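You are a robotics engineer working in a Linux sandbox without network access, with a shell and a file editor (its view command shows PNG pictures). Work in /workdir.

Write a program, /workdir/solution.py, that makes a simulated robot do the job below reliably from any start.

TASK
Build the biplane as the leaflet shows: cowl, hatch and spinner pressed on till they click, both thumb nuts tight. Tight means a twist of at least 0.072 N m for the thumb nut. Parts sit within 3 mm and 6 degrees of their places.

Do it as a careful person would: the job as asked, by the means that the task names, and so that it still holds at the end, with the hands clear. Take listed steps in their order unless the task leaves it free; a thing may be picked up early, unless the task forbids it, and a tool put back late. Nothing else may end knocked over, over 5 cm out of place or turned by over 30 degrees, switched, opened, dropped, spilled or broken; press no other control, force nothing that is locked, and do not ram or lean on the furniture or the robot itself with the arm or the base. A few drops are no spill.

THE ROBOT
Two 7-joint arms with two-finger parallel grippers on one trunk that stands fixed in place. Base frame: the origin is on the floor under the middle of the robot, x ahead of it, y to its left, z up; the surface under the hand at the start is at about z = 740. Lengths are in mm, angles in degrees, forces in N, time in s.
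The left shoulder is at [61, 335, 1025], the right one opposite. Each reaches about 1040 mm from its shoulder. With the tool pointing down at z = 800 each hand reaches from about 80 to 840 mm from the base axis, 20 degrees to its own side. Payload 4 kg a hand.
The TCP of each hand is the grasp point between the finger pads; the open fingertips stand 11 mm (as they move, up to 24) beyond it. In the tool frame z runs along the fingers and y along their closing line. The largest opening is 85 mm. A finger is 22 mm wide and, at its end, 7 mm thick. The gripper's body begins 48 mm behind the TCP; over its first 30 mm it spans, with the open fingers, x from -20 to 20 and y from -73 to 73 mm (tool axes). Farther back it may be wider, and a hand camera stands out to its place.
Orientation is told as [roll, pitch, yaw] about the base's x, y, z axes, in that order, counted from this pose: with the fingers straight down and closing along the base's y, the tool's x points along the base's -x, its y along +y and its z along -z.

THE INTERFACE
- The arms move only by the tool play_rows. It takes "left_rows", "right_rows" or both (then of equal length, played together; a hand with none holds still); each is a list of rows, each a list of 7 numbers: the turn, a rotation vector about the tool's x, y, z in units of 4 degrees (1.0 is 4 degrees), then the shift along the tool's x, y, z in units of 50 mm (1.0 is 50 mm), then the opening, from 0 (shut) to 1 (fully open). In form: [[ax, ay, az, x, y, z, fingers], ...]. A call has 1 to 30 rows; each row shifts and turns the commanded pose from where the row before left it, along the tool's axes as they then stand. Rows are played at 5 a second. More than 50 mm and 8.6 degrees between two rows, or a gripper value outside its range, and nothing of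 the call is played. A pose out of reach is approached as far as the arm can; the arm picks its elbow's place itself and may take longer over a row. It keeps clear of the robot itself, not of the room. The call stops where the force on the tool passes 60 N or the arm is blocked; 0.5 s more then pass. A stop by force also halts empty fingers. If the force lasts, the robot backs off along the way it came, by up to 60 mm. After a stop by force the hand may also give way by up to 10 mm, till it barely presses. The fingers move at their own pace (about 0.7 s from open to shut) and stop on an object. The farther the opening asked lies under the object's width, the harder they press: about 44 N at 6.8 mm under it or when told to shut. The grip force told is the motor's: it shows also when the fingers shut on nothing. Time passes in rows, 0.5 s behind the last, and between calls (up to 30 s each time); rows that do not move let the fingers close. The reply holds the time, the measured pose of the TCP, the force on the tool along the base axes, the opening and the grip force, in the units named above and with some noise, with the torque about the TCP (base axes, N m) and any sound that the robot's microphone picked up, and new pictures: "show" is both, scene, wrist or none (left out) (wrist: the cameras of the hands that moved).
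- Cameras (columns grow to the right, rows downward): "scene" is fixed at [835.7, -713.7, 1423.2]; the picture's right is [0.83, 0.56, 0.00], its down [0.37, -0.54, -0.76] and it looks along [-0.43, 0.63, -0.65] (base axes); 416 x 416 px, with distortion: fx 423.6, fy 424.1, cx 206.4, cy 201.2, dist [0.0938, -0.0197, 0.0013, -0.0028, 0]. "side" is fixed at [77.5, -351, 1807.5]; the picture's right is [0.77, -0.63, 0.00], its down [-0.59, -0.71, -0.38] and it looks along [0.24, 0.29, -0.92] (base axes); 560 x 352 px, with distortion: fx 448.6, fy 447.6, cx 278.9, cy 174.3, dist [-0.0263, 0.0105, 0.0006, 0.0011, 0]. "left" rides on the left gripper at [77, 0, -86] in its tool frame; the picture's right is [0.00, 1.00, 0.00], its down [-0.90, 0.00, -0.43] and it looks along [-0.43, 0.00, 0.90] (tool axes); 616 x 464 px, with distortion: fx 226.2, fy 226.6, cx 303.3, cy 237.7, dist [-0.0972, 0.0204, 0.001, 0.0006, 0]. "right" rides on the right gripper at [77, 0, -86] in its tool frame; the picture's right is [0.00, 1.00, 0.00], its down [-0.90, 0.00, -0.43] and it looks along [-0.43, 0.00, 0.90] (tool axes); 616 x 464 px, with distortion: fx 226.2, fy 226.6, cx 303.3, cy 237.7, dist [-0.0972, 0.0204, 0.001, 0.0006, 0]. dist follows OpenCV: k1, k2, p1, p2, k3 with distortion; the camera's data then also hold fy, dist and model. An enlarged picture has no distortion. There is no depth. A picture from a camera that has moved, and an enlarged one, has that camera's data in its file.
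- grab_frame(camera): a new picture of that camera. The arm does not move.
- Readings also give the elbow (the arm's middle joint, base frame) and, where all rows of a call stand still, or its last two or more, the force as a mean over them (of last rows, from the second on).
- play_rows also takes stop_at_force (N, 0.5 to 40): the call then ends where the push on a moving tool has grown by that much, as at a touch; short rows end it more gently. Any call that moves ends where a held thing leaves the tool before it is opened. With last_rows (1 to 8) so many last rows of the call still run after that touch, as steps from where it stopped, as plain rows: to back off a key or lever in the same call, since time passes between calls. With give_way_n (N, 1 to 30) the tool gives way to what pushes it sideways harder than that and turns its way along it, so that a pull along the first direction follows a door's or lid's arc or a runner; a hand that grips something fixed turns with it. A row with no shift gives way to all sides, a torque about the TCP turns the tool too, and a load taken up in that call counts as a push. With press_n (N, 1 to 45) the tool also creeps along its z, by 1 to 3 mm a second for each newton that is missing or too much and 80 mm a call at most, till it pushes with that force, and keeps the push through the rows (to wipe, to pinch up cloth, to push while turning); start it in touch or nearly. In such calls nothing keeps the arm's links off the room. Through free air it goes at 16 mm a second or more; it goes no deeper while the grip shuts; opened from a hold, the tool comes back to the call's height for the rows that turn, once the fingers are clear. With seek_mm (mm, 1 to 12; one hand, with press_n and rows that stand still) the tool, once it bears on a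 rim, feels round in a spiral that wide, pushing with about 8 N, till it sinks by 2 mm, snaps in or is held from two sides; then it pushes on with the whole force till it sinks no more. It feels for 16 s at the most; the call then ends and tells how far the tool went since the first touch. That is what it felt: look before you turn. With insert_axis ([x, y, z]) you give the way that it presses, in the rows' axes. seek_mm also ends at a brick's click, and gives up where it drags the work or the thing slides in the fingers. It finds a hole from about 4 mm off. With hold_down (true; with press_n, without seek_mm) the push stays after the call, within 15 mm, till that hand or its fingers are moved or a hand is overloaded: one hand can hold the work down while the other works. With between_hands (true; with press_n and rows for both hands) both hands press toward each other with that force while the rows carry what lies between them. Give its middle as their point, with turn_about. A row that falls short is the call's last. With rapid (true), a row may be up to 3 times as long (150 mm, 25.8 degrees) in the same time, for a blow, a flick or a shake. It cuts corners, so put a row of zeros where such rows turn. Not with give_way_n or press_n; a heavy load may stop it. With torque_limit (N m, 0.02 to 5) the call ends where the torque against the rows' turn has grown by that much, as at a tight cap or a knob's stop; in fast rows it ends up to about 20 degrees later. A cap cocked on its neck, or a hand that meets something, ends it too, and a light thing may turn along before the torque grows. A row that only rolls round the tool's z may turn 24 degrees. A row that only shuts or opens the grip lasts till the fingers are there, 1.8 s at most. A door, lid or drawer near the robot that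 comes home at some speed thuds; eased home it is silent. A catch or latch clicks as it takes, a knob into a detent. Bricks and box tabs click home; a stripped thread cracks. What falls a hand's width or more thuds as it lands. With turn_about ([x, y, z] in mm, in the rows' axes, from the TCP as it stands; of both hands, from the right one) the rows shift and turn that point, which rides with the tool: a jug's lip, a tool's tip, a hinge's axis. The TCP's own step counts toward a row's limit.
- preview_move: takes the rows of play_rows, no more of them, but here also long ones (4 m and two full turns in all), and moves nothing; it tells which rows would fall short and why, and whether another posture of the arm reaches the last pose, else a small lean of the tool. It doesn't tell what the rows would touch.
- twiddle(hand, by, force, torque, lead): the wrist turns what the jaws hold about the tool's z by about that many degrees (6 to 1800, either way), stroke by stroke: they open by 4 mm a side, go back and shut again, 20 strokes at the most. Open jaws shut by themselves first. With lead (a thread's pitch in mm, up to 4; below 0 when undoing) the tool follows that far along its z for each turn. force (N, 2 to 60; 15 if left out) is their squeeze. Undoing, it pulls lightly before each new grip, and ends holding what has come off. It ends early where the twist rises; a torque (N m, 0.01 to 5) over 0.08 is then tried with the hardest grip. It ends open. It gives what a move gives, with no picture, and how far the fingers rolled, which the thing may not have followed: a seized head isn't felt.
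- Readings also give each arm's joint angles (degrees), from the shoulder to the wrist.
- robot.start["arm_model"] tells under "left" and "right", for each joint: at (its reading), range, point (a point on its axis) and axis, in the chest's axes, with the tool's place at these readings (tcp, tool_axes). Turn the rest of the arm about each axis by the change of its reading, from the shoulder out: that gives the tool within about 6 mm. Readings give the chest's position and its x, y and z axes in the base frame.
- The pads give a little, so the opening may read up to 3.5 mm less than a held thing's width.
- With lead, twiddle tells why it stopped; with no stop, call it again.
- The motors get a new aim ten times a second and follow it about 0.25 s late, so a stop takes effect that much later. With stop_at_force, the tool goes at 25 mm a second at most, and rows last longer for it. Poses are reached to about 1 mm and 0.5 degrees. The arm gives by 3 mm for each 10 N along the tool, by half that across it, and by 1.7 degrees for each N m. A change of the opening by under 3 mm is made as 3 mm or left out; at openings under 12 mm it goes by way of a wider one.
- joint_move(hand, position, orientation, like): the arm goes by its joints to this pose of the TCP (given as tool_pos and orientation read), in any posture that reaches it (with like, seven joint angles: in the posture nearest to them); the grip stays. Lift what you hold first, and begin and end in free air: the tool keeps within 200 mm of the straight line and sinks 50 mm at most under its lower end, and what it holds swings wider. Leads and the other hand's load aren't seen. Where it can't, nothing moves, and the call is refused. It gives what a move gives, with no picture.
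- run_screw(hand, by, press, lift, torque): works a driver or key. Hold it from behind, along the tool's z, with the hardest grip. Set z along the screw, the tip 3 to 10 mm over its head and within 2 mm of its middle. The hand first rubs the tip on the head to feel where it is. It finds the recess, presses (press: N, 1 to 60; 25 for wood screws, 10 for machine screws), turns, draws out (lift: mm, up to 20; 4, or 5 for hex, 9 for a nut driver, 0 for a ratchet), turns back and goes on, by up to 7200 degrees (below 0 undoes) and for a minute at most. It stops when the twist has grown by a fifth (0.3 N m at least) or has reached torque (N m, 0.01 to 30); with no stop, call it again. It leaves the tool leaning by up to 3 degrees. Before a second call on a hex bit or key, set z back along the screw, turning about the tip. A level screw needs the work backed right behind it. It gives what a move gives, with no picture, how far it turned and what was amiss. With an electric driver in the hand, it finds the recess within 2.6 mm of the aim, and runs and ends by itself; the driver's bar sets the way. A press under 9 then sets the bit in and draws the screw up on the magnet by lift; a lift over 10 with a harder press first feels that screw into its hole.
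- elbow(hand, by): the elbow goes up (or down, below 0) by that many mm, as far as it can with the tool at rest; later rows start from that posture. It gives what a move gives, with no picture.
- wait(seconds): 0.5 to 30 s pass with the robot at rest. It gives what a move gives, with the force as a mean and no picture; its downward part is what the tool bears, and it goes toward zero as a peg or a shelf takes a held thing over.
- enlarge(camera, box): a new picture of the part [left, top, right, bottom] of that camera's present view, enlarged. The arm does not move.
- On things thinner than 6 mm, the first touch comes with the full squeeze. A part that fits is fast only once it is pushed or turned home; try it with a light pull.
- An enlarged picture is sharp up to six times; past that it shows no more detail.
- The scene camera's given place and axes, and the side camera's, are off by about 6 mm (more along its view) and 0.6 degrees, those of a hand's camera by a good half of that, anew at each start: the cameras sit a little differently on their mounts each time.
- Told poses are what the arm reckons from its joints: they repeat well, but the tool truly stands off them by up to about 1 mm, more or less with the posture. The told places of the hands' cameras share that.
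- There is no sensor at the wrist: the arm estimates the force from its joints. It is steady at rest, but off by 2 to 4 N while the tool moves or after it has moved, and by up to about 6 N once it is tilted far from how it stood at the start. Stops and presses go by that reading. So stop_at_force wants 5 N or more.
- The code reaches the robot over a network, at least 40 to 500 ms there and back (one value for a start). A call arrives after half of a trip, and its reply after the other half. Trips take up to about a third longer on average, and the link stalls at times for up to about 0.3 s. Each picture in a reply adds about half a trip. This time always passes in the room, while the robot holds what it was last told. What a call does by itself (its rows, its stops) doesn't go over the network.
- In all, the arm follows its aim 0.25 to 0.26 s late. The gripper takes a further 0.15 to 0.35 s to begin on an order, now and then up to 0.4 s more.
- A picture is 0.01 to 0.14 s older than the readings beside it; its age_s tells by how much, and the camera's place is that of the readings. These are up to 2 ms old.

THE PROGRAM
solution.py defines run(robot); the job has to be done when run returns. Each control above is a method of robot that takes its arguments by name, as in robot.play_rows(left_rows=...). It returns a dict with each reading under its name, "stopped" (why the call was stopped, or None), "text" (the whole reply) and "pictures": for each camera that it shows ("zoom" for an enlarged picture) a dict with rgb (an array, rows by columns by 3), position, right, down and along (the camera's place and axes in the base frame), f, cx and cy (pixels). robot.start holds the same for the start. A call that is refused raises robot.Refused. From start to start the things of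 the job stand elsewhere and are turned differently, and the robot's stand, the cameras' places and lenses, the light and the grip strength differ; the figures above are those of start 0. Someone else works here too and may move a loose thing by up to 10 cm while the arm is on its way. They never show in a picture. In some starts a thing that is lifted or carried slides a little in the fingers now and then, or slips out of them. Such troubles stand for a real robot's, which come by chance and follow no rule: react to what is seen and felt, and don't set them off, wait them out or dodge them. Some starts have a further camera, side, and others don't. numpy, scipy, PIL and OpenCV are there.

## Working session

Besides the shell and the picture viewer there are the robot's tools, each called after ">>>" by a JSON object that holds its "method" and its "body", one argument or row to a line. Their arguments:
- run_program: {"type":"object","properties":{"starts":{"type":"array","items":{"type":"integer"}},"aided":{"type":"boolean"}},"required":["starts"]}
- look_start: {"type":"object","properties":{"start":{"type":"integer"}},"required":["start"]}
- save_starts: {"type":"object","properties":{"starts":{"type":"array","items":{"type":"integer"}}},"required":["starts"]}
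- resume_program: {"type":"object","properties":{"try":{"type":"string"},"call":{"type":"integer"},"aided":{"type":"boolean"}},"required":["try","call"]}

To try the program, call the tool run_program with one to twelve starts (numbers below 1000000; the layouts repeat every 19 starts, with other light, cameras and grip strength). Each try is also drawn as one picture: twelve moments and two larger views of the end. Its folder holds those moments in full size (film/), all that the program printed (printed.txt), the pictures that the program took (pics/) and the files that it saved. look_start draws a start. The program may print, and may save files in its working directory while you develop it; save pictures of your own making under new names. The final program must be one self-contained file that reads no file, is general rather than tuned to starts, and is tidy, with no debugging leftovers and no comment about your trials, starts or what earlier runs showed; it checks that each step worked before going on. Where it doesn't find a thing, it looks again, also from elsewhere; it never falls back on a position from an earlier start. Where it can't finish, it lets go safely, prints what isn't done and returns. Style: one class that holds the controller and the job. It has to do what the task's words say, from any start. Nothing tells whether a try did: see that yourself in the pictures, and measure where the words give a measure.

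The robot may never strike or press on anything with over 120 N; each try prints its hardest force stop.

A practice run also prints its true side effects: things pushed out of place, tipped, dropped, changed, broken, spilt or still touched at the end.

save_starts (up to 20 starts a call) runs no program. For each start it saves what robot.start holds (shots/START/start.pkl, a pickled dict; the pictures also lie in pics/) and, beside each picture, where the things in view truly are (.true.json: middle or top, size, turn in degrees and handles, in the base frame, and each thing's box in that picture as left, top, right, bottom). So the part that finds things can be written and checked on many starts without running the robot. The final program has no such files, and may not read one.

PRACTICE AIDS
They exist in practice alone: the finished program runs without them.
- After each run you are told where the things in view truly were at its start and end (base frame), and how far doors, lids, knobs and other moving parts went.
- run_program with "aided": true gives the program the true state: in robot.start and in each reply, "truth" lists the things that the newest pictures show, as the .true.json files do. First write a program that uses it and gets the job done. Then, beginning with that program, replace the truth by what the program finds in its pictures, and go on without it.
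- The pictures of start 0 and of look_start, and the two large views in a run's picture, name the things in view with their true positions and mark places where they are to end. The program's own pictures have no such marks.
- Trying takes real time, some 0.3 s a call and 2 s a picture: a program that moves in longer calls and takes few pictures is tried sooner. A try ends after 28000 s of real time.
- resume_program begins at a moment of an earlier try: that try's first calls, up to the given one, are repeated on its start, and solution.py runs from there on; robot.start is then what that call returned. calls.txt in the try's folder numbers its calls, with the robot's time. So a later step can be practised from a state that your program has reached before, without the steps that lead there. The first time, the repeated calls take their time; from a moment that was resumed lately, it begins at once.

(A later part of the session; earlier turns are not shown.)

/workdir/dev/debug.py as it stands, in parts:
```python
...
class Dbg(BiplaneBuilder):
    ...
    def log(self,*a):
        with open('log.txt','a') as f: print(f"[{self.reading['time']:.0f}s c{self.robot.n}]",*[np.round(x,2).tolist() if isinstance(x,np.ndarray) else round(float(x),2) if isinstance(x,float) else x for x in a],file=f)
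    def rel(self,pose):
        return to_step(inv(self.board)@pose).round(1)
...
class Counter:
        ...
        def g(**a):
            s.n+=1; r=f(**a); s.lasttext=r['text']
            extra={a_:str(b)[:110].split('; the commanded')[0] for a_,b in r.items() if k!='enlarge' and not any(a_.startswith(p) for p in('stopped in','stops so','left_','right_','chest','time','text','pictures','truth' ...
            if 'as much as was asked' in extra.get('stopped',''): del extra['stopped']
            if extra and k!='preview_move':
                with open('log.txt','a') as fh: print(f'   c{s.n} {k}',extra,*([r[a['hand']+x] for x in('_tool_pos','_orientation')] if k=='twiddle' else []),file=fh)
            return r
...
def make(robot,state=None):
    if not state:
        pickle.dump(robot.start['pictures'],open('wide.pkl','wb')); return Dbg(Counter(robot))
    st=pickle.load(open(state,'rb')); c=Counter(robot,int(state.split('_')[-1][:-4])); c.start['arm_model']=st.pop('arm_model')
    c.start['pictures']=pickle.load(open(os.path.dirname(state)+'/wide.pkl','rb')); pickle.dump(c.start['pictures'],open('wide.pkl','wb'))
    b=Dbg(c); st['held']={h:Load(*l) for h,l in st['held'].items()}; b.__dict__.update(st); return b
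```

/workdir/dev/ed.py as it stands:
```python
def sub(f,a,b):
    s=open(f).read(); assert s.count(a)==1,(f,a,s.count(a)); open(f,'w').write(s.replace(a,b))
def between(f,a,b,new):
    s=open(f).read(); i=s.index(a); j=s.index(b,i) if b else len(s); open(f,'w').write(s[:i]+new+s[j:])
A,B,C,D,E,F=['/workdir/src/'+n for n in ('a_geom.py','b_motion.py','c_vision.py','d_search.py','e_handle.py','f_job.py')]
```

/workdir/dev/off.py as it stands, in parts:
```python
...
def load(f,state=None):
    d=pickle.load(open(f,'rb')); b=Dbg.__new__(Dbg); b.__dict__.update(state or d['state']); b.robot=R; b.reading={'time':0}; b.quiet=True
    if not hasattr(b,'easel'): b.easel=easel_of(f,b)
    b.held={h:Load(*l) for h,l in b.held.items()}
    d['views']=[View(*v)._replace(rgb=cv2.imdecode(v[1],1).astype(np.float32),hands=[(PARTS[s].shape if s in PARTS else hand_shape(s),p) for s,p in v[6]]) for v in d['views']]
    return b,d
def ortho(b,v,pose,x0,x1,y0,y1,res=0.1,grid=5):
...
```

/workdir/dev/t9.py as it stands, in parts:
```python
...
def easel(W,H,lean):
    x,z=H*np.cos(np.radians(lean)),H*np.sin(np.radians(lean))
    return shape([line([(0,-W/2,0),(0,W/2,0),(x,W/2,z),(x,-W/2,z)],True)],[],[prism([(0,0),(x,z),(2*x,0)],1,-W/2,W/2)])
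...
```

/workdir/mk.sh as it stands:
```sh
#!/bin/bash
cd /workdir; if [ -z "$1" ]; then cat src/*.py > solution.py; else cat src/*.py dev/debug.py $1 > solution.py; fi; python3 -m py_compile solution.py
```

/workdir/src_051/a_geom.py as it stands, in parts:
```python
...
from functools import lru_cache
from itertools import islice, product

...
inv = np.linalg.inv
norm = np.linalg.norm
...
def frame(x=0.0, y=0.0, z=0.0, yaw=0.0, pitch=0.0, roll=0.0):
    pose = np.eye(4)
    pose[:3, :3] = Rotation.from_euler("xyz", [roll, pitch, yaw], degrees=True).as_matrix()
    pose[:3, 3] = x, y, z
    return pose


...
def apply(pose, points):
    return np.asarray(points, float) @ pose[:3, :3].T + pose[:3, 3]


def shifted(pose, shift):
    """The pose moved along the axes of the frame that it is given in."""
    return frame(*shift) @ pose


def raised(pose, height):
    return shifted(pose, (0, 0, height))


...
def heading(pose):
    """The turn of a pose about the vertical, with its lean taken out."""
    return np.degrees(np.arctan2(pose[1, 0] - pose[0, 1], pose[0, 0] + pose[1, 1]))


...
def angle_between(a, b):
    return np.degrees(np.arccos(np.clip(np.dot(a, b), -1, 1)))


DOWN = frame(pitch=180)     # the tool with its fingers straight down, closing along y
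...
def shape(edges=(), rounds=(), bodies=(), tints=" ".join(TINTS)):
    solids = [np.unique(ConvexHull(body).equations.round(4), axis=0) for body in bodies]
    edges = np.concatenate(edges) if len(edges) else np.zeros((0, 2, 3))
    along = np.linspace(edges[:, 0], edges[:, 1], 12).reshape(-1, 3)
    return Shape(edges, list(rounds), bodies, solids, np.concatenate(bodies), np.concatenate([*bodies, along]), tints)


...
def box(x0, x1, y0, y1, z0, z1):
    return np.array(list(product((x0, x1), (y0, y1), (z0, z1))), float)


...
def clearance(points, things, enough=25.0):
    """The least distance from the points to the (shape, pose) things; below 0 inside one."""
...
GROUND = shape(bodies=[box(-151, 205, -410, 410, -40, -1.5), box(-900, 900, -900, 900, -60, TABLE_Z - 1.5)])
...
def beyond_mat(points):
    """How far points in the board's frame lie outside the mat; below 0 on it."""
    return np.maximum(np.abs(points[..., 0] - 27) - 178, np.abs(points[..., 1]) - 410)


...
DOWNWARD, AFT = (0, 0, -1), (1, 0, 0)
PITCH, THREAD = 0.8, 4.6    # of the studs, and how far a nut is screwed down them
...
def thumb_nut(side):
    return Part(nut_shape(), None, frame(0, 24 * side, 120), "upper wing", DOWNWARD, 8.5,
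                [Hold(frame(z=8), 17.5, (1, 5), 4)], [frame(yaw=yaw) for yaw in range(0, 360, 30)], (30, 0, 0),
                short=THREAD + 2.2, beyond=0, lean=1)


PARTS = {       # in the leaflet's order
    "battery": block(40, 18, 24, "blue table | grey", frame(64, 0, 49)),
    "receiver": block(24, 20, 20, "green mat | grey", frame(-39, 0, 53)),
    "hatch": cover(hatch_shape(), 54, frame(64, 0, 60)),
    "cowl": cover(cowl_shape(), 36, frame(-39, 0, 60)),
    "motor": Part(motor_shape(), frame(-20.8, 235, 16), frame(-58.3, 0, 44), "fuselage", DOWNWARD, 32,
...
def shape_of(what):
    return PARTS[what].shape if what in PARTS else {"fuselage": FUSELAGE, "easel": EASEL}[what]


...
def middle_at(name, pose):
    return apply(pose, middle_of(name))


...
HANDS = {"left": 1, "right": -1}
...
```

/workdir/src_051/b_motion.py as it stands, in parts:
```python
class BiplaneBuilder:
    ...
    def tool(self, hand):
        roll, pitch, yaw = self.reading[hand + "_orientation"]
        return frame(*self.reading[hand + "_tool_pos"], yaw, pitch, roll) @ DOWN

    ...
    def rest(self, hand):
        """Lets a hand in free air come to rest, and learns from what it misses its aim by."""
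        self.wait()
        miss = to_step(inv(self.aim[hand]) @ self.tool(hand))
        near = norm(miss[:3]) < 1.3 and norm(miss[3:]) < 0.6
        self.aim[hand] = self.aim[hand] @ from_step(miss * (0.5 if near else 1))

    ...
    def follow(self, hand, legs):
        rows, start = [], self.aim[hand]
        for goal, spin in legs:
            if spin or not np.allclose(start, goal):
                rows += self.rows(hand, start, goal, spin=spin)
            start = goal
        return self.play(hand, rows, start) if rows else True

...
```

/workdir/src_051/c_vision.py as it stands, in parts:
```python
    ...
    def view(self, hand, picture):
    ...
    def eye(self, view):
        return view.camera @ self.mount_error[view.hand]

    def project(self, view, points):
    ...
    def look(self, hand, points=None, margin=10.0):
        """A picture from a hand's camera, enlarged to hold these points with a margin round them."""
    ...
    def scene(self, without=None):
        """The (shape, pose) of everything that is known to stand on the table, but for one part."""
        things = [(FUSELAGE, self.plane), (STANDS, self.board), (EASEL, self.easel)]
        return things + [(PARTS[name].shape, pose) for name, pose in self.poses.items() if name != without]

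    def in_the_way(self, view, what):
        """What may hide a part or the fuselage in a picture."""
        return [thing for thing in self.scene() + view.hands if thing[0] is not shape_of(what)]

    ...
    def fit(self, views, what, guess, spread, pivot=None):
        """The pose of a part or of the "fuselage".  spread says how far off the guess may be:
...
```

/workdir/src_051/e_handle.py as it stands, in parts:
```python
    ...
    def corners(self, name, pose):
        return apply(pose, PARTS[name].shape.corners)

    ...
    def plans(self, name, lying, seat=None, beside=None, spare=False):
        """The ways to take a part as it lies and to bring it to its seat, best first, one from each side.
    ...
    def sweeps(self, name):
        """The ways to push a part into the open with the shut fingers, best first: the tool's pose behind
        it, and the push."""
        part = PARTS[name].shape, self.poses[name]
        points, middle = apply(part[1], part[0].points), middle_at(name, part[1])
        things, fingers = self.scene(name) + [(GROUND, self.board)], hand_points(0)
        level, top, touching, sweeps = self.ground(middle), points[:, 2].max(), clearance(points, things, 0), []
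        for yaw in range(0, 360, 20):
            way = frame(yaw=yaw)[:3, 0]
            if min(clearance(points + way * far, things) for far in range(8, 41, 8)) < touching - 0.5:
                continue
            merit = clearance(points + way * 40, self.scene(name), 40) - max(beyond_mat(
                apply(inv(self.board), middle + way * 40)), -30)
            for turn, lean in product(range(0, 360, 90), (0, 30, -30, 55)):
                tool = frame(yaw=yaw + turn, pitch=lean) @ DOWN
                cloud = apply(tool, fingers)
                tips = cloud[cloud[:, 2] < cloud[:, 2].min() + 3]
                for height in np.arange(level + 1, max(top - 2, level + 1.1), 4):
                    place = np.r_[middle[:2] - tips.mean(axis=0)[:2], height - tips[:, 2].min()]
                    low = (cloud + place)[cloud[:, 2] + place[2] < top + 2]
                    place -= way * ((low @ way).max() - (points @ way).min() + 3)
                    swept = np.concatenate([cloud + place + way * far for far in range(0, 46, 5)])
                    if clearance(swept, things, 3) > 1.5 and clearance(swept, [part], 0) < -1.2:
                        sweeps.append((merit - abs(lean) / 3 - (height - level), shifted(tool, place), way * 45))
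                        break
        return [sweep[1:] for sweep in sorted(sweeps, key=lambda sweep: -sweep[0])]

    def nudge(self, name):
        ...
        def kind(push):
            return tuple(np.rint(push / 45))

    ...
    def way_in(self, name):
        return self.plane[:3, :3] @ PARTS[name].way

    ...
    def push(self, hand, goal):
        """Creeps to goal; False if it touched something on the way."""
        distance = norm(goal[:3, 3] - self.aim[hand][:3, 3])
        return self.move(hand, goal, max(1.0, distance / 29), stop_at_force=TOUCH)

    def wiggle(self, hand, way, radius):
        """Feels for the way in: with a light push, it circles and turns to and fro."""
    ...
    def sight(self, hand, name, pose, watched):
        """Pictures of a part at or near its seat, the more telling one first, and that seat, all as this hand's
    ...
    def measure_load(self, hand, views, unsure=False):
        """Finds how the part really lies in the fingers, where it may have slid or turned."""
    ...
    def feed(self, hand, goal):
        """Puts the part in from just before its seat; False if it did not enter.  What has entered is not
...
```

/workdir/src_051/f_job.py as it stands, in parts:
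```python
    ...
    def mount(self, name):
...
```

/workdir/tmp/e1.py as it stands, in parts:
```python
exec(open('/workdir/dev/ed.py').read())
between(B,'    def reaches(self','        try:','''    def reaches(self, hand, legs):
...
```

```bash
cd /workdir && python - <<'E'
import pickle
d=pickle.load(open('runs/051_start206/f207_rightnut.pkl','rb'))
st=dict(d['state']); st['arm_model']=pickle.load(open('runs/051_start206/state_674.pkl','rb'))['arm_model']
pickle.dump(st,open('runs/051_start206/state_692.pkl','wb'))
E
cat > dev/r4.py <<'E'
def run(robot):
    b=make(robot,'/workdir/runs/051_start206/state_692.pkl'); b.aim={h:b.tool(h) for h in HANDS}; b.tried=[]
    hand='right'; name='right nut'
    def truth(tag):
        r=robot.enlarge(camera='scene',box=[130,130,300,300])['truth']
        print(tag, 'tool', b.reading['right_tool_pos'], b.reading['right_orientation'], 'est', (b.tool(hand)@b.held[hand].pose)[:3,3].round(1) if hand in b.held else None)
        for t in (r if isinstance(r,list) else r.values()):
            if 'nut' in str(t.get('name')): print('   ',{k:v for k,v in t.items() if k!='box'})
    truth('start')
    views, seat = b.sight(hand, name, b.tool(hand) @ b.held[hand].pose, True)
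    b.measure_load(hand, views)
    for k,v in enumerate(views): cv2.imwrite(f'v{k}.png', v.rgb[:,:,::-1].clip(0,255).astype(np.uint8))
    goal = seat @ frame(yaw=heading(b.tool(hand)@b.held[hand].pose)-heading(seat)) @ inv(b.held[hand].pose)
    hover = raised(goal, 16.5)
    b.follow(hand,[(raised(hover,12),None),(hover,None)])
    b.rest(hand); truth('hover')
    def snap(tag):
        v=b.look('left', b.corners(name,b.tool(hand)@b.held[hand].pose), 10); cv2.imwrite(tag+'.png', v.rgb[:,:,::-1].clip(0,255).astype(np.uint8))
    snap('hover')
    print(b.feed(hand,goal)); truth('fed'); snap('fed')
    print('left', (b.tool(hand)-goal)[:3,3])
    b.wiggle(hand, b.way_in(name), 0.6); b.push(hand,goal); truth('wiggled'); snap('wig')
    print('left', (b.tool(hand)-goal)[:3,3])
    b.wiggle(hand, b.way_in(name), 1.6); b.push(hand,goal); truth('wiggled'); snap('wig2')
    print('left', (b.tool(hand)-goal)[:3,3])
E
./mk.sh dev/r4.py
```

```text
(no output)
```

>>> {"method": "resume_program", "body": {
  "try": "051_start206",
  "call": 692,
  "aided": true
}}

```text
start 206: the program ran to its end; ended at 1203 s after 25 calls; force stops 0; side effects: biplane nut is still touched; picture: runs/052_start206/film.png
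truly, at the start (base frame, mm): lower wing middle [643.0, 332.0, 768.0], turned -90.0 degrees; lower wing middle [563.0, -261.0, 768.0], turned -90.0 degrees; wing strut middle [576.0, 170.0, 799.0], turned -90.0 degrees; wing strut middle [576.0, -100.0, 799.0], turned -90.0 degrees; upper wing middle [643.0, -205.0, 768.0], turned -90.0 degrees; tailplane middle [564.0, 340.0, 766.0], turned -90.0 degrees; tail fin middle [645.0, 214.0, 781.0], turned -90.0 degrees; micro receiver middle [338.0, 10.0, 762.0], turned -142.0 degrees; two-cell battery middle [352.0, -146.0, 764.0], turned -29.0 degrees; nose motor middle [437.0, 270.0, 768.0], turned -90.0 degrees; small propeller middle [459.0, 370.0, 782.0], turned -90.0 degrees; thumb nut middle [345.0, -286.0, 758.0], turned 54.0 degrees; thumb nut middle [482.0, -251.0, 758.0], turned 41.0 degrees; top cowl middle [634.0, 144.0, 761.0], turned -1.0 degrees; canopy hatch middle [347.0, -211.0, 766.0], turned 14.0 degrees; spinner cone middle [419.0, -305.0, 781.0], turned -90.0 degrees
truly, at the end (base frame, mm): lower wing middle [485.0, 114.0, 779.0], turned -89.0 degrees; lower wing middle [487.0, -39.0, 780.0], turned -89.0 degrees; wing strut middle [479.0, 147.0, 822.0], turned -89.0 degrees; wing strut middle [482.0, -71.0, 823.0], turned -89.0 degrees; upper wing middle [486.0, 38.0, 868.0], turned -89.0 degrees; tailplane middle [644.0, 40.0, 815.0], turned -89.0 degrees; tail fin middle [649.0, 40.0, 834.0], turned -89.0 degrees; micro receiver middle [442.0, 38.0, 815.0], turned 91.0 degrees; two-cell battery middle [545.0, 39.0, 813.0], turned -89.0 degrees; nose motor middle [401.0, 37.0, 796.0], turned -89.0 degrees; small propeller middle [389.0, 37.0, 796.0], turned -89.0 degrees; thumb nut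 middle [480.0, 63.0, 879.0], turned 8.0 degrees; thumb nut middle [481.0, 15.0, 884.0], turned 120.0 degrees; top cowl middle [441.0, 38.0, 822.0], turned -89.0 degrees; canopy hatch middle [544.0, 39.0, 826.0], turned -89.0 degrees; spinner cone middle [376.0, 37.0, 796.0], turned -89.0 degrees
start tool [510.0, 14.9, 921.6] [0.1, 0.0, 90.1] est [510.   14.2 892.8]
    {'name': 'thumb nut', 'centre': [480.0, 62.0, 878.0], 'size': [18.0, 18.0, 13.0], 'yaw': 5.0, 'tilt': 0, 'foot_top_z': [872.0, 885.0]}
    {'name': 'thumb nut', 'centre': [510.0, 13.0, 902.0], 'size': [18.0, 18.0, 13.0], 'yaw': 119.0, 'tilt': 2, 'foot_top_z': [895.0, 909.0]}
hover tool [481.4, 16.6, 915.0] [0.1, 0.0, 90.0] est [481.2  15.2 888.7]
    {'name': 'thumb nut', 'centre': [480.0, 62.0, 878.0], 'size': [18.0, 18.0, 13.0], 'yaw': 5.0, 'tilt': 0, 'foot_top_z': [872.0, 885.0]}
    {'name': 'thumb nut', 'centre': [481.0, 15.0, 895.0], 'size': [18.0, 18.0, 13.0], 'yaw': 119.0, 'tilt': 2, 'foot_top_z': [888.0, 902.0]}
True
fed tool [480.9, 15.9, 903.1] [0.0, 0.2, 90.4] est [480.7  14.4 876.8]
    {'name': 'thumb nut', 'centre': [480.0, 63.0, 879.0], 'size': [18.0, 18.0, 13.0], 'yaw': 7.0, 'tilt': 1, 'foot_top_z': [872.0, 885.0]}
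    {'name': 'thumb nut', 'centre': [481.0, 15.0, 884.0], 'size': [18.0, 18.0, 13.0], 'yaw': 119.0, 'tilt': 1, 'foot_top_z': [877.0, 891.0]}
left [-0.31857    -0.52570689  4.27058121]
wiggled tool [481.1, 15.9, 903.0] [0.1, 0.1, 90.7] est [480.9  14.4 876.7]
    {'name': 'thumb nut', 'centre': [480.0, 63.0, 879.0], 'size': [18.0, 18.0, 13.0], 'yaw': 7.0, 'tilt': 1, 'foot_top_z': [872.0, 885.0]}
    {'name': 'thumb nut', 'centre': [481.0, 15.0, 884.0], 'size': [18.0, 18.0, 13.0], 'yaw': 120.0, 'tilt': 1, 'foot_top_z': [877.0, 890.0]}
left [-0.11857    -0.52570689  4.17058121]
wiggled tool [481.1, 15.8, 902.7] [-0.1, -0.3, 90.5] est [481.   14.5 876.4]
    {'name': 'thumb nut', 'centre': [480.0, 63.0, 879.0], 'size': [18.0, 18.0, 13.0], 'yaw': 8.0, 'tilt': 1, 'foot_top_z': [872.0, 885.0]}
    {'name': 'thumb nut', 'centre': [481.0, 15.0, 884.0], 'size': [18.0, 18.0, 13.0], 'yaw': 120.0, 'tilt': 1, 'foot_top_z': [877.0, 890.0]}
left [-0.11857    -0.62570689  3.87058121]
```

```bash
cd /workdir && python - <<'E'
exec(open('/workdir/dev/ed.py').read())
sub(A,"short=THREAD + 2.2","short=THREAD + 0.8")
E
cat > dev/t30.py <<'E'
exec(open('/workdir/dev/off.py').read())
import time
b,d=load('/workdir/runs/051_start211/f172_Rfin.pkl'); b.tried=[]; b.held={}
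name='fin'; print('easel',b.rel(b.easel)); pose=d['pose']; print(b.rel(pose))
BOARD=shape(bodies=[box(-151,205,-410,410,-12,-0.5)])
old=b.in_the_way
for k in range(2):
    mid=frame(*middle_at(name,pose))
    f=b.fit(d['views'],name,pose,(1,1,1,3,3,3),mid); f=b.fit(d['views'],name,f.pose,(1,1,1,3,3,3),mid)
    print(f.score,b.rel(f.pose),[b.fit([v],name,f.pose,(.6,.6,.3,.3,.3,.6),mid).score for v in d['views']])
    b.in_the_way=lambda v,w: old(v,w)+[(BOARD,b.board)]
pose=f.pose; b.poses[name]=pose
for dy in (0,45,90,135,180,225):
    p=shifted(pose,b.easel[:3,1]*dy); b.poses[name]=p; t=time.time()
    pl=list(b.plans(name,p)); ps=list(b.plans(name,p,spare=True)); pd=list(b.plans(name,p,b.plane@PARTS[name].seat))
    print(dy,len(pl),len(ps),len(pd),[(q.grip.width,q.gap,round(angle_between((q.pose@q.grip.tool)[:3,2],DOWNWARD))) for q in pl],round(time.time()-t,1))
E
python dev/t30.py; grep -n "def grips_of" -A32 src/a_geom.py; grep -n "def hand_boxes" -A26 src/a_geom.py
```

```text
easel [ 2.44e+02 -3.89e+01 -1.16e+01 -2.00e-01 -1.00e-01  1.70e+00]
[226.1  55.1  -2.4 -92.  -33.5   3.9]
0.6690140845070423 [226.1  55.1  -2.4 -92.1 -33.5   3.9] [np.float64(0.5238095238095238), np.float64(0.8119266055045872)]
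0.6690140845070423 [226.1  55.1  -2.4 -92.1 -33.5   3.9] [np.float64(0.5238095238095238), np.float64(0.8119266055045872)]
0 0 0 0 [] 2.4
45 0 0 0 [] 1.5
90 0 0 0 [] 1.4
135 0 0 0 [] 1.4
180 0 0 0 [] 1.4
225 0 0 0 [] 1.4
545:def grips_of(name):
546-    """All grips on a part in which the fingers are clear of the rest of it."""
547-    part, grips = PARTS[name], []
548-    for rank, hold in enumerate(part.holds):
549-        fingers = hand_points(round(hold.width) + 3)
550-        fingers = fingers[fingers[:, 2] > fingertip(hold.width) - 37]
551-        grips += [grip._replace(cost=grip.cost + 25 * (rank > 0), spare=rank > 0) for grip in grips_on(hold)
552-                  if clearance(apply(grip.tool, fingers), [(part.shape, np.eye(4))], 1) > 0.5]
553-    return grips
554-
555-
556-def awkwardness(name, up):
557-    """How far a part with this vertical in its frame lies from the right way up, in degrees; more if it lies
558-    on a face of its best hold."""
559-    ups = np.array([up @ turn[:3, :3] for turn in PARTS[name].alike])
560-    return np.min(angle_between(ups, (0, 0, 1)) + 60 * np.abs(ups @ PARTS[name].holds[0].pose[:3, 1]))
561-
562-
563-@lru_cache
564-def centre_of_mass(name):
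565-    cells = np.concatenate([cloud[Delaunay(cloud).simplices] for cloud in PARTS[name].shape.bodies])
566-    volumes = np.abs(np.linalg.det(cells[:, 1:] - cells[:, :1]))
567-    hollow = name in ("hatch", "cowl")
568-    return np.average(cells.mean(axis=1), axis=0, weights=volumes) + (0, 0, 2.5 * hollow)
569-
570-
571-@lru_cache
572-def postures(name):
573-    """The poses in which a part can rest on the plane z = 0, with its centre of mass over the origin."""
574-    centre = centre_of_mass(name)
575-    corners = PARTS[name].shape.corners - centre
576-    faces = ConvexHull(corners).equations
577-    jolts = ring((0, 0, -np.cos(0.3)), np.sin(0.3))
168:def hand_boxes(width):
169-    """The gripper at this opening, with its camera and wrist, in the tool's frame."""
170-    half, tip = width / 2, fingertip(width)
171-    finger = [(-11, 11, half, half + 7.5, tip - 37.5, tip),
172-              (-11.5, 11.5, half + 4, half + 13.5, tip - 40, tip - 5),
173-              (-15, 15, max(half - 4, 0), half + 31, -50, tip - 38),
174-              (-20, 20, 0, max(half + 32, 62), -95, -48)]
175-    other = [(x0, x1, -y1, -y0, z0, z1) for x0, x1, y0, y1, z0, z1 in finger]
176-    return finger + other + [(-56, 40, -40, 40, -170, -80), (64, 101, -24, 24, -120, -79),
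177-                             (-48, 84, -48, 48, -260, -120)]
178-
179-
180-@lru_cache
181-def hand_shape(width, count=8):
182-    """The gripper's shape; with a count of None also that of its camera and wrist."""
183-    return shape(bodies=[box(*limits) for limits in hand_boxes(width)[:count]])
184-
185-
186-@lru_cache
187-def hand_points(width):
188-    """Points on the hand's surface, closest together on the fingers."""
189-    clouds = []
190-    for limits in hand_boxes(width):
191-        spacing = 3 if limits[5] > -10 else 8
192-        axes = [np.linspace(a, b, int((b - a) / spacing) + 2) for a, b in np.reshape(limits, (3, 2))]
193-        grid = np.stack(np.meshgrid(*axes), axis=-1).reshape(-1, 3)
194-        clouds.append(grid[((grid == limits[::2]) | (grid == limits[1::2])).any(axis=1)])
```

```bash
cd /workdir && grep -n "    def fit" -A52 src/c_vision.py; grep -n "^def hidden" -A22 src/a_geom.py; grep -n "^def grips_on" -A22 src/a_geom.py; grep -n "^def fin_shape" -A10 src/a_geom.py
```

```text
135:    def fit(self, views, what, guess, spread, pivot=None):
136-        """The pose of a part or of the "fuselage".  spread says how far off the guess may be:
137-        in mm along and degrees about the axes of the pivot, which is the guess itself if None."""
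138-        body = shape_of(what)
139-        pivot = guess if pivot is None else pivot
140-        spread = np.array(spread, float)
141-        others = [self.in_the_way(view, what) for view in views]
142-        step, pose = np.zeros(6), guess
143-
144-        def sample(spacing):
145-            found = [(view, *self.edge_points(view, body, pose, things, spacing))
146-                     for view, things in zip(views, others)]
147-            return [entry for entry in found if len(entry[1])]
148-
149-        def measure(samples, reach):
150-            centre = pivot @ frame(*step[:3])
151-            results = [self.edge_profiles(*entry, pose, centre, reach) for entry in samples]
152-            return [np.concatenate(column) for column in zip(*results)]
153-
154-        for stage, reach in enumerate((None, 4, 3, 2, 2, 2)):
155-            if stage in (0, 1, 3):
156-                samples = sample(4 if stage else 8)
157-                if sum(len(entry[1]) for entry in samples) < 15:
158-                    return Fit(guess)
159-            if reach is None:
160-                reach = int(np.clip(3 * norm(measure(samples, 1)[1] * spread, axis=1).max(), 6, 80))
161-                step = self.best_step(*measure(samples, reach), spread)
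162-            else:
163-                contrast, jacobian = measure(samples, reach)
164-                offset, height = self.nearest_edges(contrast)
165-                weight = np.clip((height - 4) / 25, 0, 1) / (1 + (3 * offset / reach) ** 2) ** 2
166-                per_mm = norm(jacobian[:, :3], axis=1)      # neighbouring points share the model's errors
167-                weight *= np.minimum(0.4 / per_mm, 1) / (0.1 + (0.15 * per_mm) ** 2)
168-                information = jacobian.T @ (jacobian * weight[:, None]) + np.diag(spread ** -2.0)
169-                step = step + np.linalg.solve(information, jacobian.T @ (weight * offset) - step / spread ** 2)
170-            pose = pivot @ from_step(step) @ inv(pivot) @ guess
171-        shown = (np.abs(offset) < 1.2) & (height > 7)
172-        return Fit(pose, shown.mean(), np.sum(2 * shown - 1), np.sqrt(np.diag(inv(information))[:2].max()))
173-
174-    def silhouettes(self, view, things, margin):
175-        """A mask of the pixels that the (shape, pose) things cover, with a margin in mm."""
176-        mask, eye = np.zeros(view.rgb.shape[:2], np.uint8), self.eye(view)
177-        for cloud in [apply(pose, cloud) for body, pose in things for cloud in body.bodies]:
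178-            depth = (cloud - eye[:3, 3]) @ eye[:3, 2]
179-            if depth.min() > 5:
180-                hull = cv2.convexHull(self.project(view, cloud).astype(np.int32))
181-                cv2.fillConvexPoly(mask, hull, 1)
182-                cv2.polylines(mask, [hull], True, 1, int(2 + 2 * margin * view.lens[0] / depth.mean()))
183-        return mask
184-
185-    def plan_view(self, view, pose, xs, ys):
186-        """The picture as it falls on the x-y plane of a pose, and where it shows that plane."""
187-        grid = np.stack([*np.meshgrid(xs, ys, indexing="ij"), np.zeros((len(xs), len(ys)))], axis=-1)
209:def hidden(points, eye, things):
210-    """Which of the points cannot be seen from the eye for the (shape, pose) things."""
211-    result = np.zeros(len(points), bool)
212-    for body, pose in things:
213-        back = inv(pose)
214-        local = apply(back, points)
215-        rays = apply(back, eye) - local
216-        for planes in body.solids:
217-            outside = local @ planes[:, :3].T + planes[:, 3] + 0.25
218-            slope = rays @ planes[:, :3].T
219-            slope[np.abs(slope) < 1e-9] = 1e-9
220-            crossing = -outside / slope
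221-            enter = np.where(slope < 0, crossing, 0).max(axis=1)
222-            leave = np.where(slope > 0, crossing, 1).min(axis=1)
223-            result |= np.maximum(enter, 0) < np.minimum(leave, 1)
224-    return result
225-
226-
227-def clearance(points, things, enough=25.0):
228-    """The least distance from the points to the (shape, pose) things; below 0 inside one."""
229-    least = enough
230-    for body, pose in things:
231-        local = apply(inv(pose), points)
417:def grips_on(hold):
418-    """The grips on a hold from every side, with the fingers slid along it and drawn back."""
419-    spots = np.array(list(product(np.linspace(-1, 1, 15), (0,), np.linspace(-1, 1, 15))))
420-    spots *= hold.face[0], 0, hold.face[1]
421-    for flip, lean, slide, back in product((0, 180), range(0, 360, 15), (0, -5, 5, -10, 10), range(0, 16, 2)):
422-        tips = frame(hold.offset, yaw=flip, pitch=lean) @ frame(slide, 0, back - hold.reach)
423-        x, _, z = apply(inv(tips), spots).T
424-        under = (np.abs(x) <= 11) & (z >= 0) & (z <= 37)
425-        if under.mean() >= min(0.45, 10 / hold.face[0] / hold.face[1]) and z[under].max() >= 3.5:
426-            yield Grip(hold.pose @ tips @ DOWN @ frame(z=-fingertip(hold.width)), hold.width, 1.2 * abs(slide) + back)
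427-
428-
429-# stand: where the kit presents the part (None: it lies loose); seat: its place on the plane; onto: the
430-# thing that takes it; way, depth: the direction in which it goes in, and how far; holds: the first is
431-# the best to mount it by; alike: the turns after which it is the same; aside: the step from before its
432-# seat to where it does not hide that; short: how far short of its seat a light push may leave it;
433-# beyond: how far past its seat that push aims (below 0 where the plane tips before a touch is felt);
434-# click: the most force to click it on, in N; lean: how far the hand may lean to put it on.
435-Part = namedtuple("Part", "shape stand seat onto way depth holds alike aside short beyond click lean",
436-                  defaults=((0, 0, 0), 2.2, 4, 0, 62))
437-DOWNWARD, AFT = (0, 0, -1), (1, 0, 0)
438-PITCH, THREAD = 0.8, 4.6    # of the studs, and how far a nut is screwed down them
439-ONE_WAY, TWO_WAYS, TWO_SIDES = [np.eye(4)], [np.eye(4), frame(yaw=180)], [np.eye(4), frame(roll=180)]
334:def fin_shape():
335-    blade = [(-15.6, 0), (-17.8, 1.2), (-18.5, 3.1), (0.8, 43.1), (8, 47.8), (17, 47.8), (24.2, 37.7),
336-             (25.1, 14.2), (22.4, 1.8), (20.2, 0)]
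337-    tab = [(11, 0), (11, -9.5), (9.5, -11), (-9.5, -11), (-11, -9.5), (-11, 0)]
338-    return shape([prism_edges(blade + tab, 1, -2, 2)], [], [prism(blade, 1, -2, 2), prism(tab, 1, -2, 2)],
339-                 "red | wood grey")
340-
341-
342-AEROFOIL = [(-24, 3.4), (-22.5, 5.1), (-19, 7), (-13, 8), (8, 8), (21, 5.9), (34.1, 2.4)]
343-
344-
```

```bash
cd /workdir && cat > dev/t31.py <<'E'
exec(open('/workdir/dev/off.py').read())
b,d=load('/workdir/runs/051_start211/f172_Rfin.pkl'); b.tried=[]; b.held={}
ims=[ortho(b,v,b.board@frame(z=z),180,270,20,130,0.2,10) for v in d['views'] for z in (0,-12)]
cv2.imwrite('tmp/m.png',np.hstack(ims))
print([apply(inv(b.board),b.eye(v)[:3,3]).round() for v in d['views']])
print(apply(inv(b.board),b.corners('fin',d['pose'])).round(1)[::2])
E
python dev/t31.py
```

```text
[array([ 92.,  82., 283.]), array([246., 194., 283.])]
[[211.9  48.8  -5.1]
 [208.2  50.4  -6.4]
 [214.1 102.   -4.7]
 [232.   99.4   1.4]
 [244.1  65.8   5.9]
 [213.2  48.7  -8.9]
 [209.5  50.4 -10.2]
 [215.4 102.   -8.5]
 [233.3  99.3  -2.3]
 [245.4  65.8   2.1]
 [234.9  59.5   2.7]
 [237.8  48.9   3.8]
 [219.5  41.9  -2.5]
 [236.2  59.5  -1. ]
 [239.1  48.9   0. ]
 [220.8  41.9  -6.2]]
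```

View /workdir/tmp/m.png

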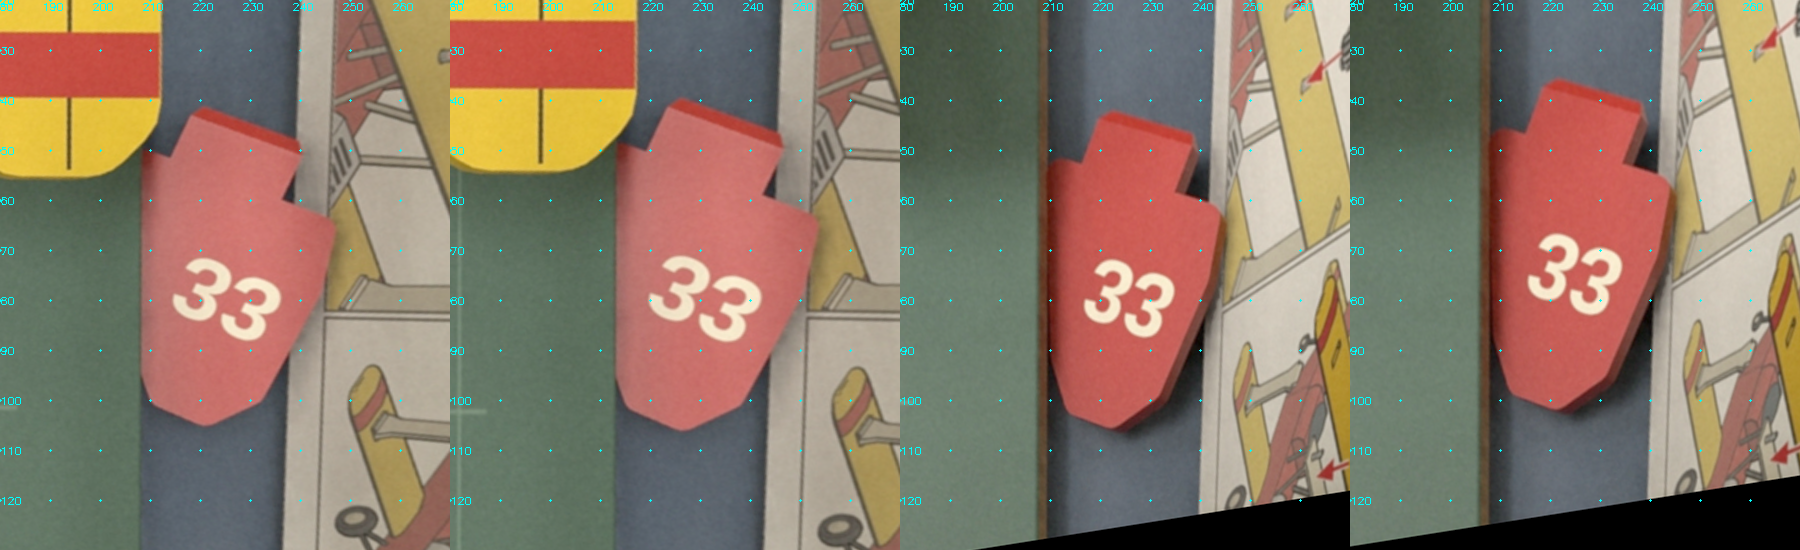

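```bash
cd /workdir && cat > dev/t32.py <<'E'
exec(open('/workdir/dev/off.py').read())
def edge(b,v,axis,lo,hi,others):
    res=0.25; a=np.arange(lo,hi,res); g=np.zeros((len(others),len(a),3)); g[...,axis]=a; g[...,1-axis]=others[:,None]
    px=b.project(v,apply(b.board,g)).astype(np.float32)
    ok=((px>3)&(px<np.array(v.rgb.shape[1::-1])-3)).all(axis=(1,2))
    if ok.sum()<5: return None
    im=cv2.remap(v.rgb,px[ok],None,cv2.INTER_LINEAR); c=np.median(np.log(im[...,1]+4)-np.log(im[...,2]+4)-0.5*(np.log(im[...,0]+4)-np.log(im[...,1]+4)),axis=0)
    dd=np.abs(np.convolve(c,[1,1,1,1,0,-1,-1,-1,-1],'valid')); return round(a[4+dd.argmax()],1)
for s in (201,202,203,204,205,207,208,211):
  for f in sorted(glob.glob(f'/workdir/runs/051_start{s}/f*_search.pkl'))[:2]:
    b,d=load(f); v=d['views'][0]; e=apply(inv(b.board),b.eye(v)[:3,3]); sg=np.sign(e[1])
    print(s,e.round(),'rear',edge(b,v,0,195,222,np.arange(60,300,6.)*sg),'front',edge(b,v,0,-165,-140,np.arange(60,300,6.)*sg),'side',edge(b,v,1,*sorted((395*sg,425*sg)),np.arange(-100,150,6.)))
E
python dev/t32.py; grep -n "205\|178\b\|-151\|410" src/*.py | cut -c1-170
```

```text
201 [ -23. -209.  403.] rear 203.5 front -151.5 side -410.8
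201 [-24. 213. 393.] rear 207.8 front -151.8 side 410.0
202 [ -24. -210.  393.] rear 204.2 front -151.5 side -410.8
202 [-25. 211. 397.] rear 207.5 front -152.0 side 408.5
203 [ -28. -206.  398.] rear 204.2 front -152.2 side -410.2
203 [-26. 209. 389.] rear 206.5 front -152.5 side 409.2
204 [ -24. -207.  396.] rear 204.2 front -152.0 side -409.8
205 [ -23. -209.  399.] rear 196.8 front -151.0 side -410.2
207 [ -23. -209.  394.] rear 203.8 front -151.2 side -410.2
208 [ -23. -211.  395.] rear 204.5 front -151.2 side -410.5
211 [ -27. -212.  398.] rear 203.5 front -151.2 side -410.0
211 [ -22. -211.  396.] rear 202.2 front -153.2 side -409.0
src/a_geom.py:398:GROUND = shape(bodies=[box(-151, 205, -410, 410, -40, -1.5), box(-900, 900, -900, 900, -60, TABLE_Z - 1.5)])
src/a_geom.py:405:    return np.maximum(np.abs(points[..., 0] - 27) - 178, np.abs(points[..., 1]) - 410)
src/a_geom.py:494:    "fin": Part(fin_shape(), frame(163.2, 178.6, 11), frame(166.3, 0, 66), "tailplane", DOWNWARD, 12,
src/b_motion.py:124:        return [option for option in options if abs(option[1]) < 205]
```

```bash
cd /workdir && python - <<'E'
exec(open('/workdir/dev/ed.py').read())
sub(A,"box(-151, 205, -410, 410, -40, -1.5)","box(-151, 207, -410, 410, -40, -1.5)")
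sub(C,"""        return [thing for thing in self.scene() + view.hands if thing[0] is not shape_of(what)]""",
"""        things = self.scene() + view.hands + [(GROUND, self.board)]
        return [thing for thing in things if thing[0] is not shape_of(what)]""")
between(E,"        for yaw in range(0, 360, 20):\n            way = frame(yaw=yaw)[:3, 0]","            for turn, lean in product(range(0, 360, 90)",
"""        for yaw in np.arange(0, 360, 18) + heading(self.easel):
            way = frame(yaw=yaw)[:3, 0]
            free = list(takewhile(lambda far: clearance(points + way * far, things) > touching - 0.5 - far / 40,
                                  range(9, 226, 9)))[4:]
            if not free:
                continue
            length = next((far for far in free if clearance(points + way * far, self.scene(name)) > 20), free[0])
            merit = clearance(points + way * length, self.scene(name), 40) - length / 10 - max(beyond_mat(
                apply(inv(self.board), middle + way * length)), -30)
""")
sub(E,"for far in range(0, 46, 5)])","for far in np.linspace(0, length, 14)])")
sub(E,"shifted(tool, place), way * 45))","shifted(tool, place), way * length))")
sub(E,"return tuple(np.rint(push / 45))","return tuple(np.rint(push / norm(push)))")
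sub(A,"islice, product","islice, product, takewhile")
E
grep -n "^from\|^import" src/a_geom.py; sed -n '/def sweeps/,/def nudge/p' src/e_handle.py
cat > dev/t30.py <<'E'
exec(open('/workdir/dev/off.py').read())
import time
b,d=load('/workdir/runs/051_start211/f172_Rfin.pkl'); b.tried=[]; b.held={}
name='fin'; pose=d['pose']
mid=frame(*middle_at(name,pose))
f=b.fit(d['views'],name,pose,(1,1,1,3,3,3),mid); f=b.fit(d['views'],name,f.pose,(1,1,1,3,3,3),mid)
print(f.score,b.rel(f.pose),[b.fit([v],name,f.pose,(.6,.6,.3,.3,.3,.6),mid).score for v in d['views']])
b.poses[name]=f.pose; t=time.time()
for s,p in b.sweeps(name): print(b.rel(s@inv(DOWN)),p.round())
print(time.time()-t)
E
python dev/t30.py
```

```text
10:from collections import namedtuple
11:from contextlib import suppress
12:from functools import lru_cache
13:from itertools import islice, product, takewhile
15:import cv2
16:import numpy as np
17:from scipy.linalg import null_space
18:from scipy.ndimage import gaussian_filter1d
19:from scipy.optimize import least_squares
20:from scipy.spatial import ConvexHull, Delaunay
21:from scipy.spatial.transform import Rotation
    def sweeps(self, name):
        """The ways to push a part into the open with the shut fingers, best first: the tool's pose behind
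        it, and the push."""
        part = PARTS[name].shape, self.poses[name]
        points, middle = apply(part[1], part[0].points), middle_at(name, part[1])
        things, fingers = self.scene(name) + [(GROUND, self.board)], hand_points(0)
        level, top, touching, sweeps = self.ground(middle), points[:, 2].max(), clearance(points, things, 0), []
        for yaw in np.arange(0, 360, 18) + heading(self.easel):
            way = frame(yaw=yaw)[:3, 0]
            free = list(takewhile(lambda far: clearance(points + way * far, things) > touching - 0.5 - far / 40,
                                  range(9, 226, 9)))[4:]
            if not free:
                continue
            length = next((far for far in free if clearance(points + way * far, self.scene(name)) > 20), free[0])
            merit = clearance(points + way * length, self.scene(name), 40) - length / 10 - max(beyond_mat(
                apply(inv(self.board), middle + way * length)), -30)
            for turn, lean in product(range(0, 360, 90), (0, 30, -30, 55)):
                tool = frame(yaw=yaw + turn, pitch=lean) @ DOWN
                cloud = apply(tool, fingers)
                tips = cloud[cloud[:, 2] < cloud[:, 2].min() + 3]
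                for height in np.arange(level + 1, max(top - 2, level + 1.1), 4):
                    place = np.r_[middle[:2] - tips.mean(axis=0)[:2], height - tips[:, 2].min()]
                    low = (cloud + place)[cloud[:, 2] + place[2] < top + 2]
                    place -= way * ((low @ way).max() - (points @ way).min() + 3)
                    swept = np.concatenate([cloud + place + way * far for far in np.linspace(0, length, 14)])
                    if clearance(swept, things, 3) > 1.5 and clearance(swept, [part], 0) < -1.2:
                        sweeps.append((merit - abs(lean) / 3 - (height - level), shifted(tool, place), way * length))
                        break
        return [sweep[1:] for sweep in sorted(sweeps, key=lambda sweep: -sweep[0])]

    def nudge(self, name):
0.7146401985111662 [226.1  55.   -2.4 -92.1 -33.5   4. ] [np.float64(0.592391304347826), np.float64(0.8202764976958525)]
[223.4  24.6  13.3   0.    0.    1.7] [-1. 45.  0.]
[220.4 122.1  13.3   0.    0.    1.7] [  1. -45.   0.]
4.762267351150513
```

```bash
cd /workdir && python - <<'E'
exec(open('/workdir/dev/ed.py').read())
between(E,"        for yaw in np.arange(0, 360, 18) + heading(self.easel):","            for turn, lean in product(range(0, 360, 90)",
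"""
        def merit(push):
            astray = max(beyond_mat(apply(inv(self.board), middle + push)), -30)
            return 2 * clearance(points + push, self.scene(name), 20) - astray - norm(push) / 10

        for yaw in np.arange(0, 360, 18) + heading(self.easel):
            way = frame(yaw=yaw)[:3, 0]
            free = list(takewhile(lambda step: clearance(points + step, things) > touching - 0.5 - norm(step) / 40,
                                  np.outer(range(9, 226, 9), way)))
            if len(free) < 5:
                continue
            push = max(free[4:], key=merit)
""")
sub(E,"cloud + place + way * far for far in np.linspace(0, length, 14)])","cloud + place + push * share for share in np.linspace(0, 1, 14)])")
sub(E,"sweeps.append((merit - abs(lean) / 3 - (height - level), shifted(tool, place), way * length))","sweeps.append((merit(push) - abs(lean) / 3 - (height - level), shifted(tool, place), push))")
E
python dev/t30.py; grep -n "^65[4-9]\|^66[0-2] " runs/051_start211/calls.txt; ls runs/051_start211/state*; ls runs/051_start211/f15[01]*pkl
```

```text
0.7146401985111662 [226.1  55.   -2.4 -92.1 -33.5   4. ] [np.float64(0.592391304347826), np.float64(0.8202764976958525)]
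[223.4  24.6  25.3   0.    0.    1.7] [ -4. 144.   0.]
[220.4 122.1  13.3   0.    0.    1.7] [  1. -45.   0.]
4.750563383102417
654:654 1095.3 s preview_move
655:655 1096.8 s play_rows
656:656 1097.8 s wait
657:657 1099.4 s play_rows
658:658 1101.2 s play_rows
659:659 1101.2 s preview_move
660:660 1107.9 s play_rows
661:661 1109.4 s play_rows
662:662 1109.5 s preview_move
runs/051_start211/state_173.pkl
runs/051_start211/state_206.pkl
runs/051_start211/state_246.pkl
runs/051_start211/state_285.pkl
runs/051_start211/state_326.pkl
runs/051_start211/state_359.pkl
runs/051_start211/state_408.pkl
runs/051_start211/state_641.pkl
runs/051_start211/state_65.pkl
runs/051_start211/state_963.pkl
runs/051_start211/f150_fin.pkl
runs/051_start211/f151_fuselage.pkl
```

```bash
cd /workdir && python - <<'E'
exec(open('/workdir/dev/ed.py').read())
sub(E,"for yaw in np.arange(0, 360, 18) + heading(self.easel):","for yaw in range(0, 360, 18):")
sub(E,"norm(step) / 40","norm(step) / 25")
import pickle
d=pickle.load(open('runs/051_start211/f151_fuselage.pkl','rb'))
st=dict(d['state']); st['arm_model']=pickle.load(open('runs/051_start211/state_641.pkl','rb'))['arm_model']
print(st['lost'], st['held'], st['mounted'])
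pickle.dump(st,open('runs/051_start211/state_670.pkl','wb'))
E
python dev/t30.py
cat > dev/r4.py <<'E'
def run(robot):
    b=make(robot,'/workdir/runs/051_start211/state_670.pkl'); b.aim={h:b.tool(h) for h in HANDS}
    b.mount('fin')
E
./mk.sh dev/r4.py
```

```text
{'fin': array([598.74307153,  32.59250672, 759.3547028 ])} {} ['battery', 'receiver', 'hatch', 'cowl', 'motor', 'propeller', 'spinner', 'tailplane']
0.7146401985111662 [226.1  55.   -2.4 -92.1 -33.5   4. ] [np.float64(0.592391304347826), np.float64(0.8202764976958525)]
[221.9  24.6  13.3   0.    0.    0. ] [  0. 144.   0.]
[221.9 122.1  13.3   0.    0.    0. ] [ -0. -45.   0.]
4.860033750534058
```

>>> {"method": "resume_program", "body": {
  "try": "051_start211",
  "call": 670
}}

```text
start 211: the program ran to its end; ended at 1618 s after 189 calls; force stops 0; side effects: none; picture: runs/053_start211/film.png
truly, at the start (base frame, mm): lower wing middle [593.0, 231.0, 768.0], turned -90.0 degrees; lower wing middle [513.0, -361.0, 768.0], turned -90.0 degrees; wing strut middle [526.0, 70.0, 799.0], turned -90.0 degrees; wing strut middle [526.0, -200.0, 799.0], turned -90.0 degrees; upper wing middle [593.0, -305.0, 768.0], turned -90.0 degrees; tailplane middle [514.0, 240.0, 766.0], turned -90.0 degrees; tail fin middle [596.0, 114.0, 781.0], turned -90.0 degrees; micro receiver middle [464.0, 243.0, 762.0], turned -99.0 degrees; two-cell battery middle [445.0, -238.0, 764.0], turned 111.0 degrees; nose motor middle [387.0, 170.0, 768.0], turned -90.0 degrees; small propeller middle [409.0, 270.0, 782.0], turned -90.0 degrees; thumb nut middle [500.0, -244.0, 758.0], turned 62.0 degrees; thumb nut middle [295.0, -221.0, 758.0], turned 51.0 degrees; top cowl middle [525.0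, 143.0, 761.0], turned -97.0 degrees; canopy hatch middle [326.0, -342.0, 766.0], turned -170.0 degrees; spinner cone middle [369.0, -405.0, 781.0], turned -90.0 degrees
truly, at the end (base frame, mm): lower wing middle [593.0, 231.0, 768.0], turned -90.0 degrees; lower wing middle [513.0, -361.0, 768.0], turned -90.0 degrees; wing strut middle [526.0, 70.0, 799.0], turned -90.0 degrees; wing strut middle [526.0, -200.0, 799.0], turned -90.0 degrees; upper wing middle [593.0, -305.0, 768.0], turned -90.0 degrees; tailplane middle [593.0, -63.0, 814.0], turned -90.0 degrees; tail fin middle [598.0, -63.0, 834.0], turned -90.0 degrees; micro receiver middle [391.0, -63.0, 815.0], turned 90.0 degrees; two-cell battery middle [494.0, -63.0, 813.0], turned 90.0 degrees; nose motor middle [350.0, -63.0, 796.0], turned -90.0 degrees; small propeller middle [338.0, -63.0, 795.0], turned -90.0 degrees; thumb nut middle [500.0, -244.0, 758.0], turned 62.0 degrees; thumb nut middle [295.0, -221.0, 758.0], turned 51.0 degrees; top cowl middle [391.0, -63.0, 821.0], turned 91.0 degrees; canopy hatch middle [494.0, -63.0, 826.0], turned 90.0 degrees; spinner cone middle [325.0, -63.0, 795.0], turned -90.0 degrees
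fin: the fin slipped out of the fingers
```

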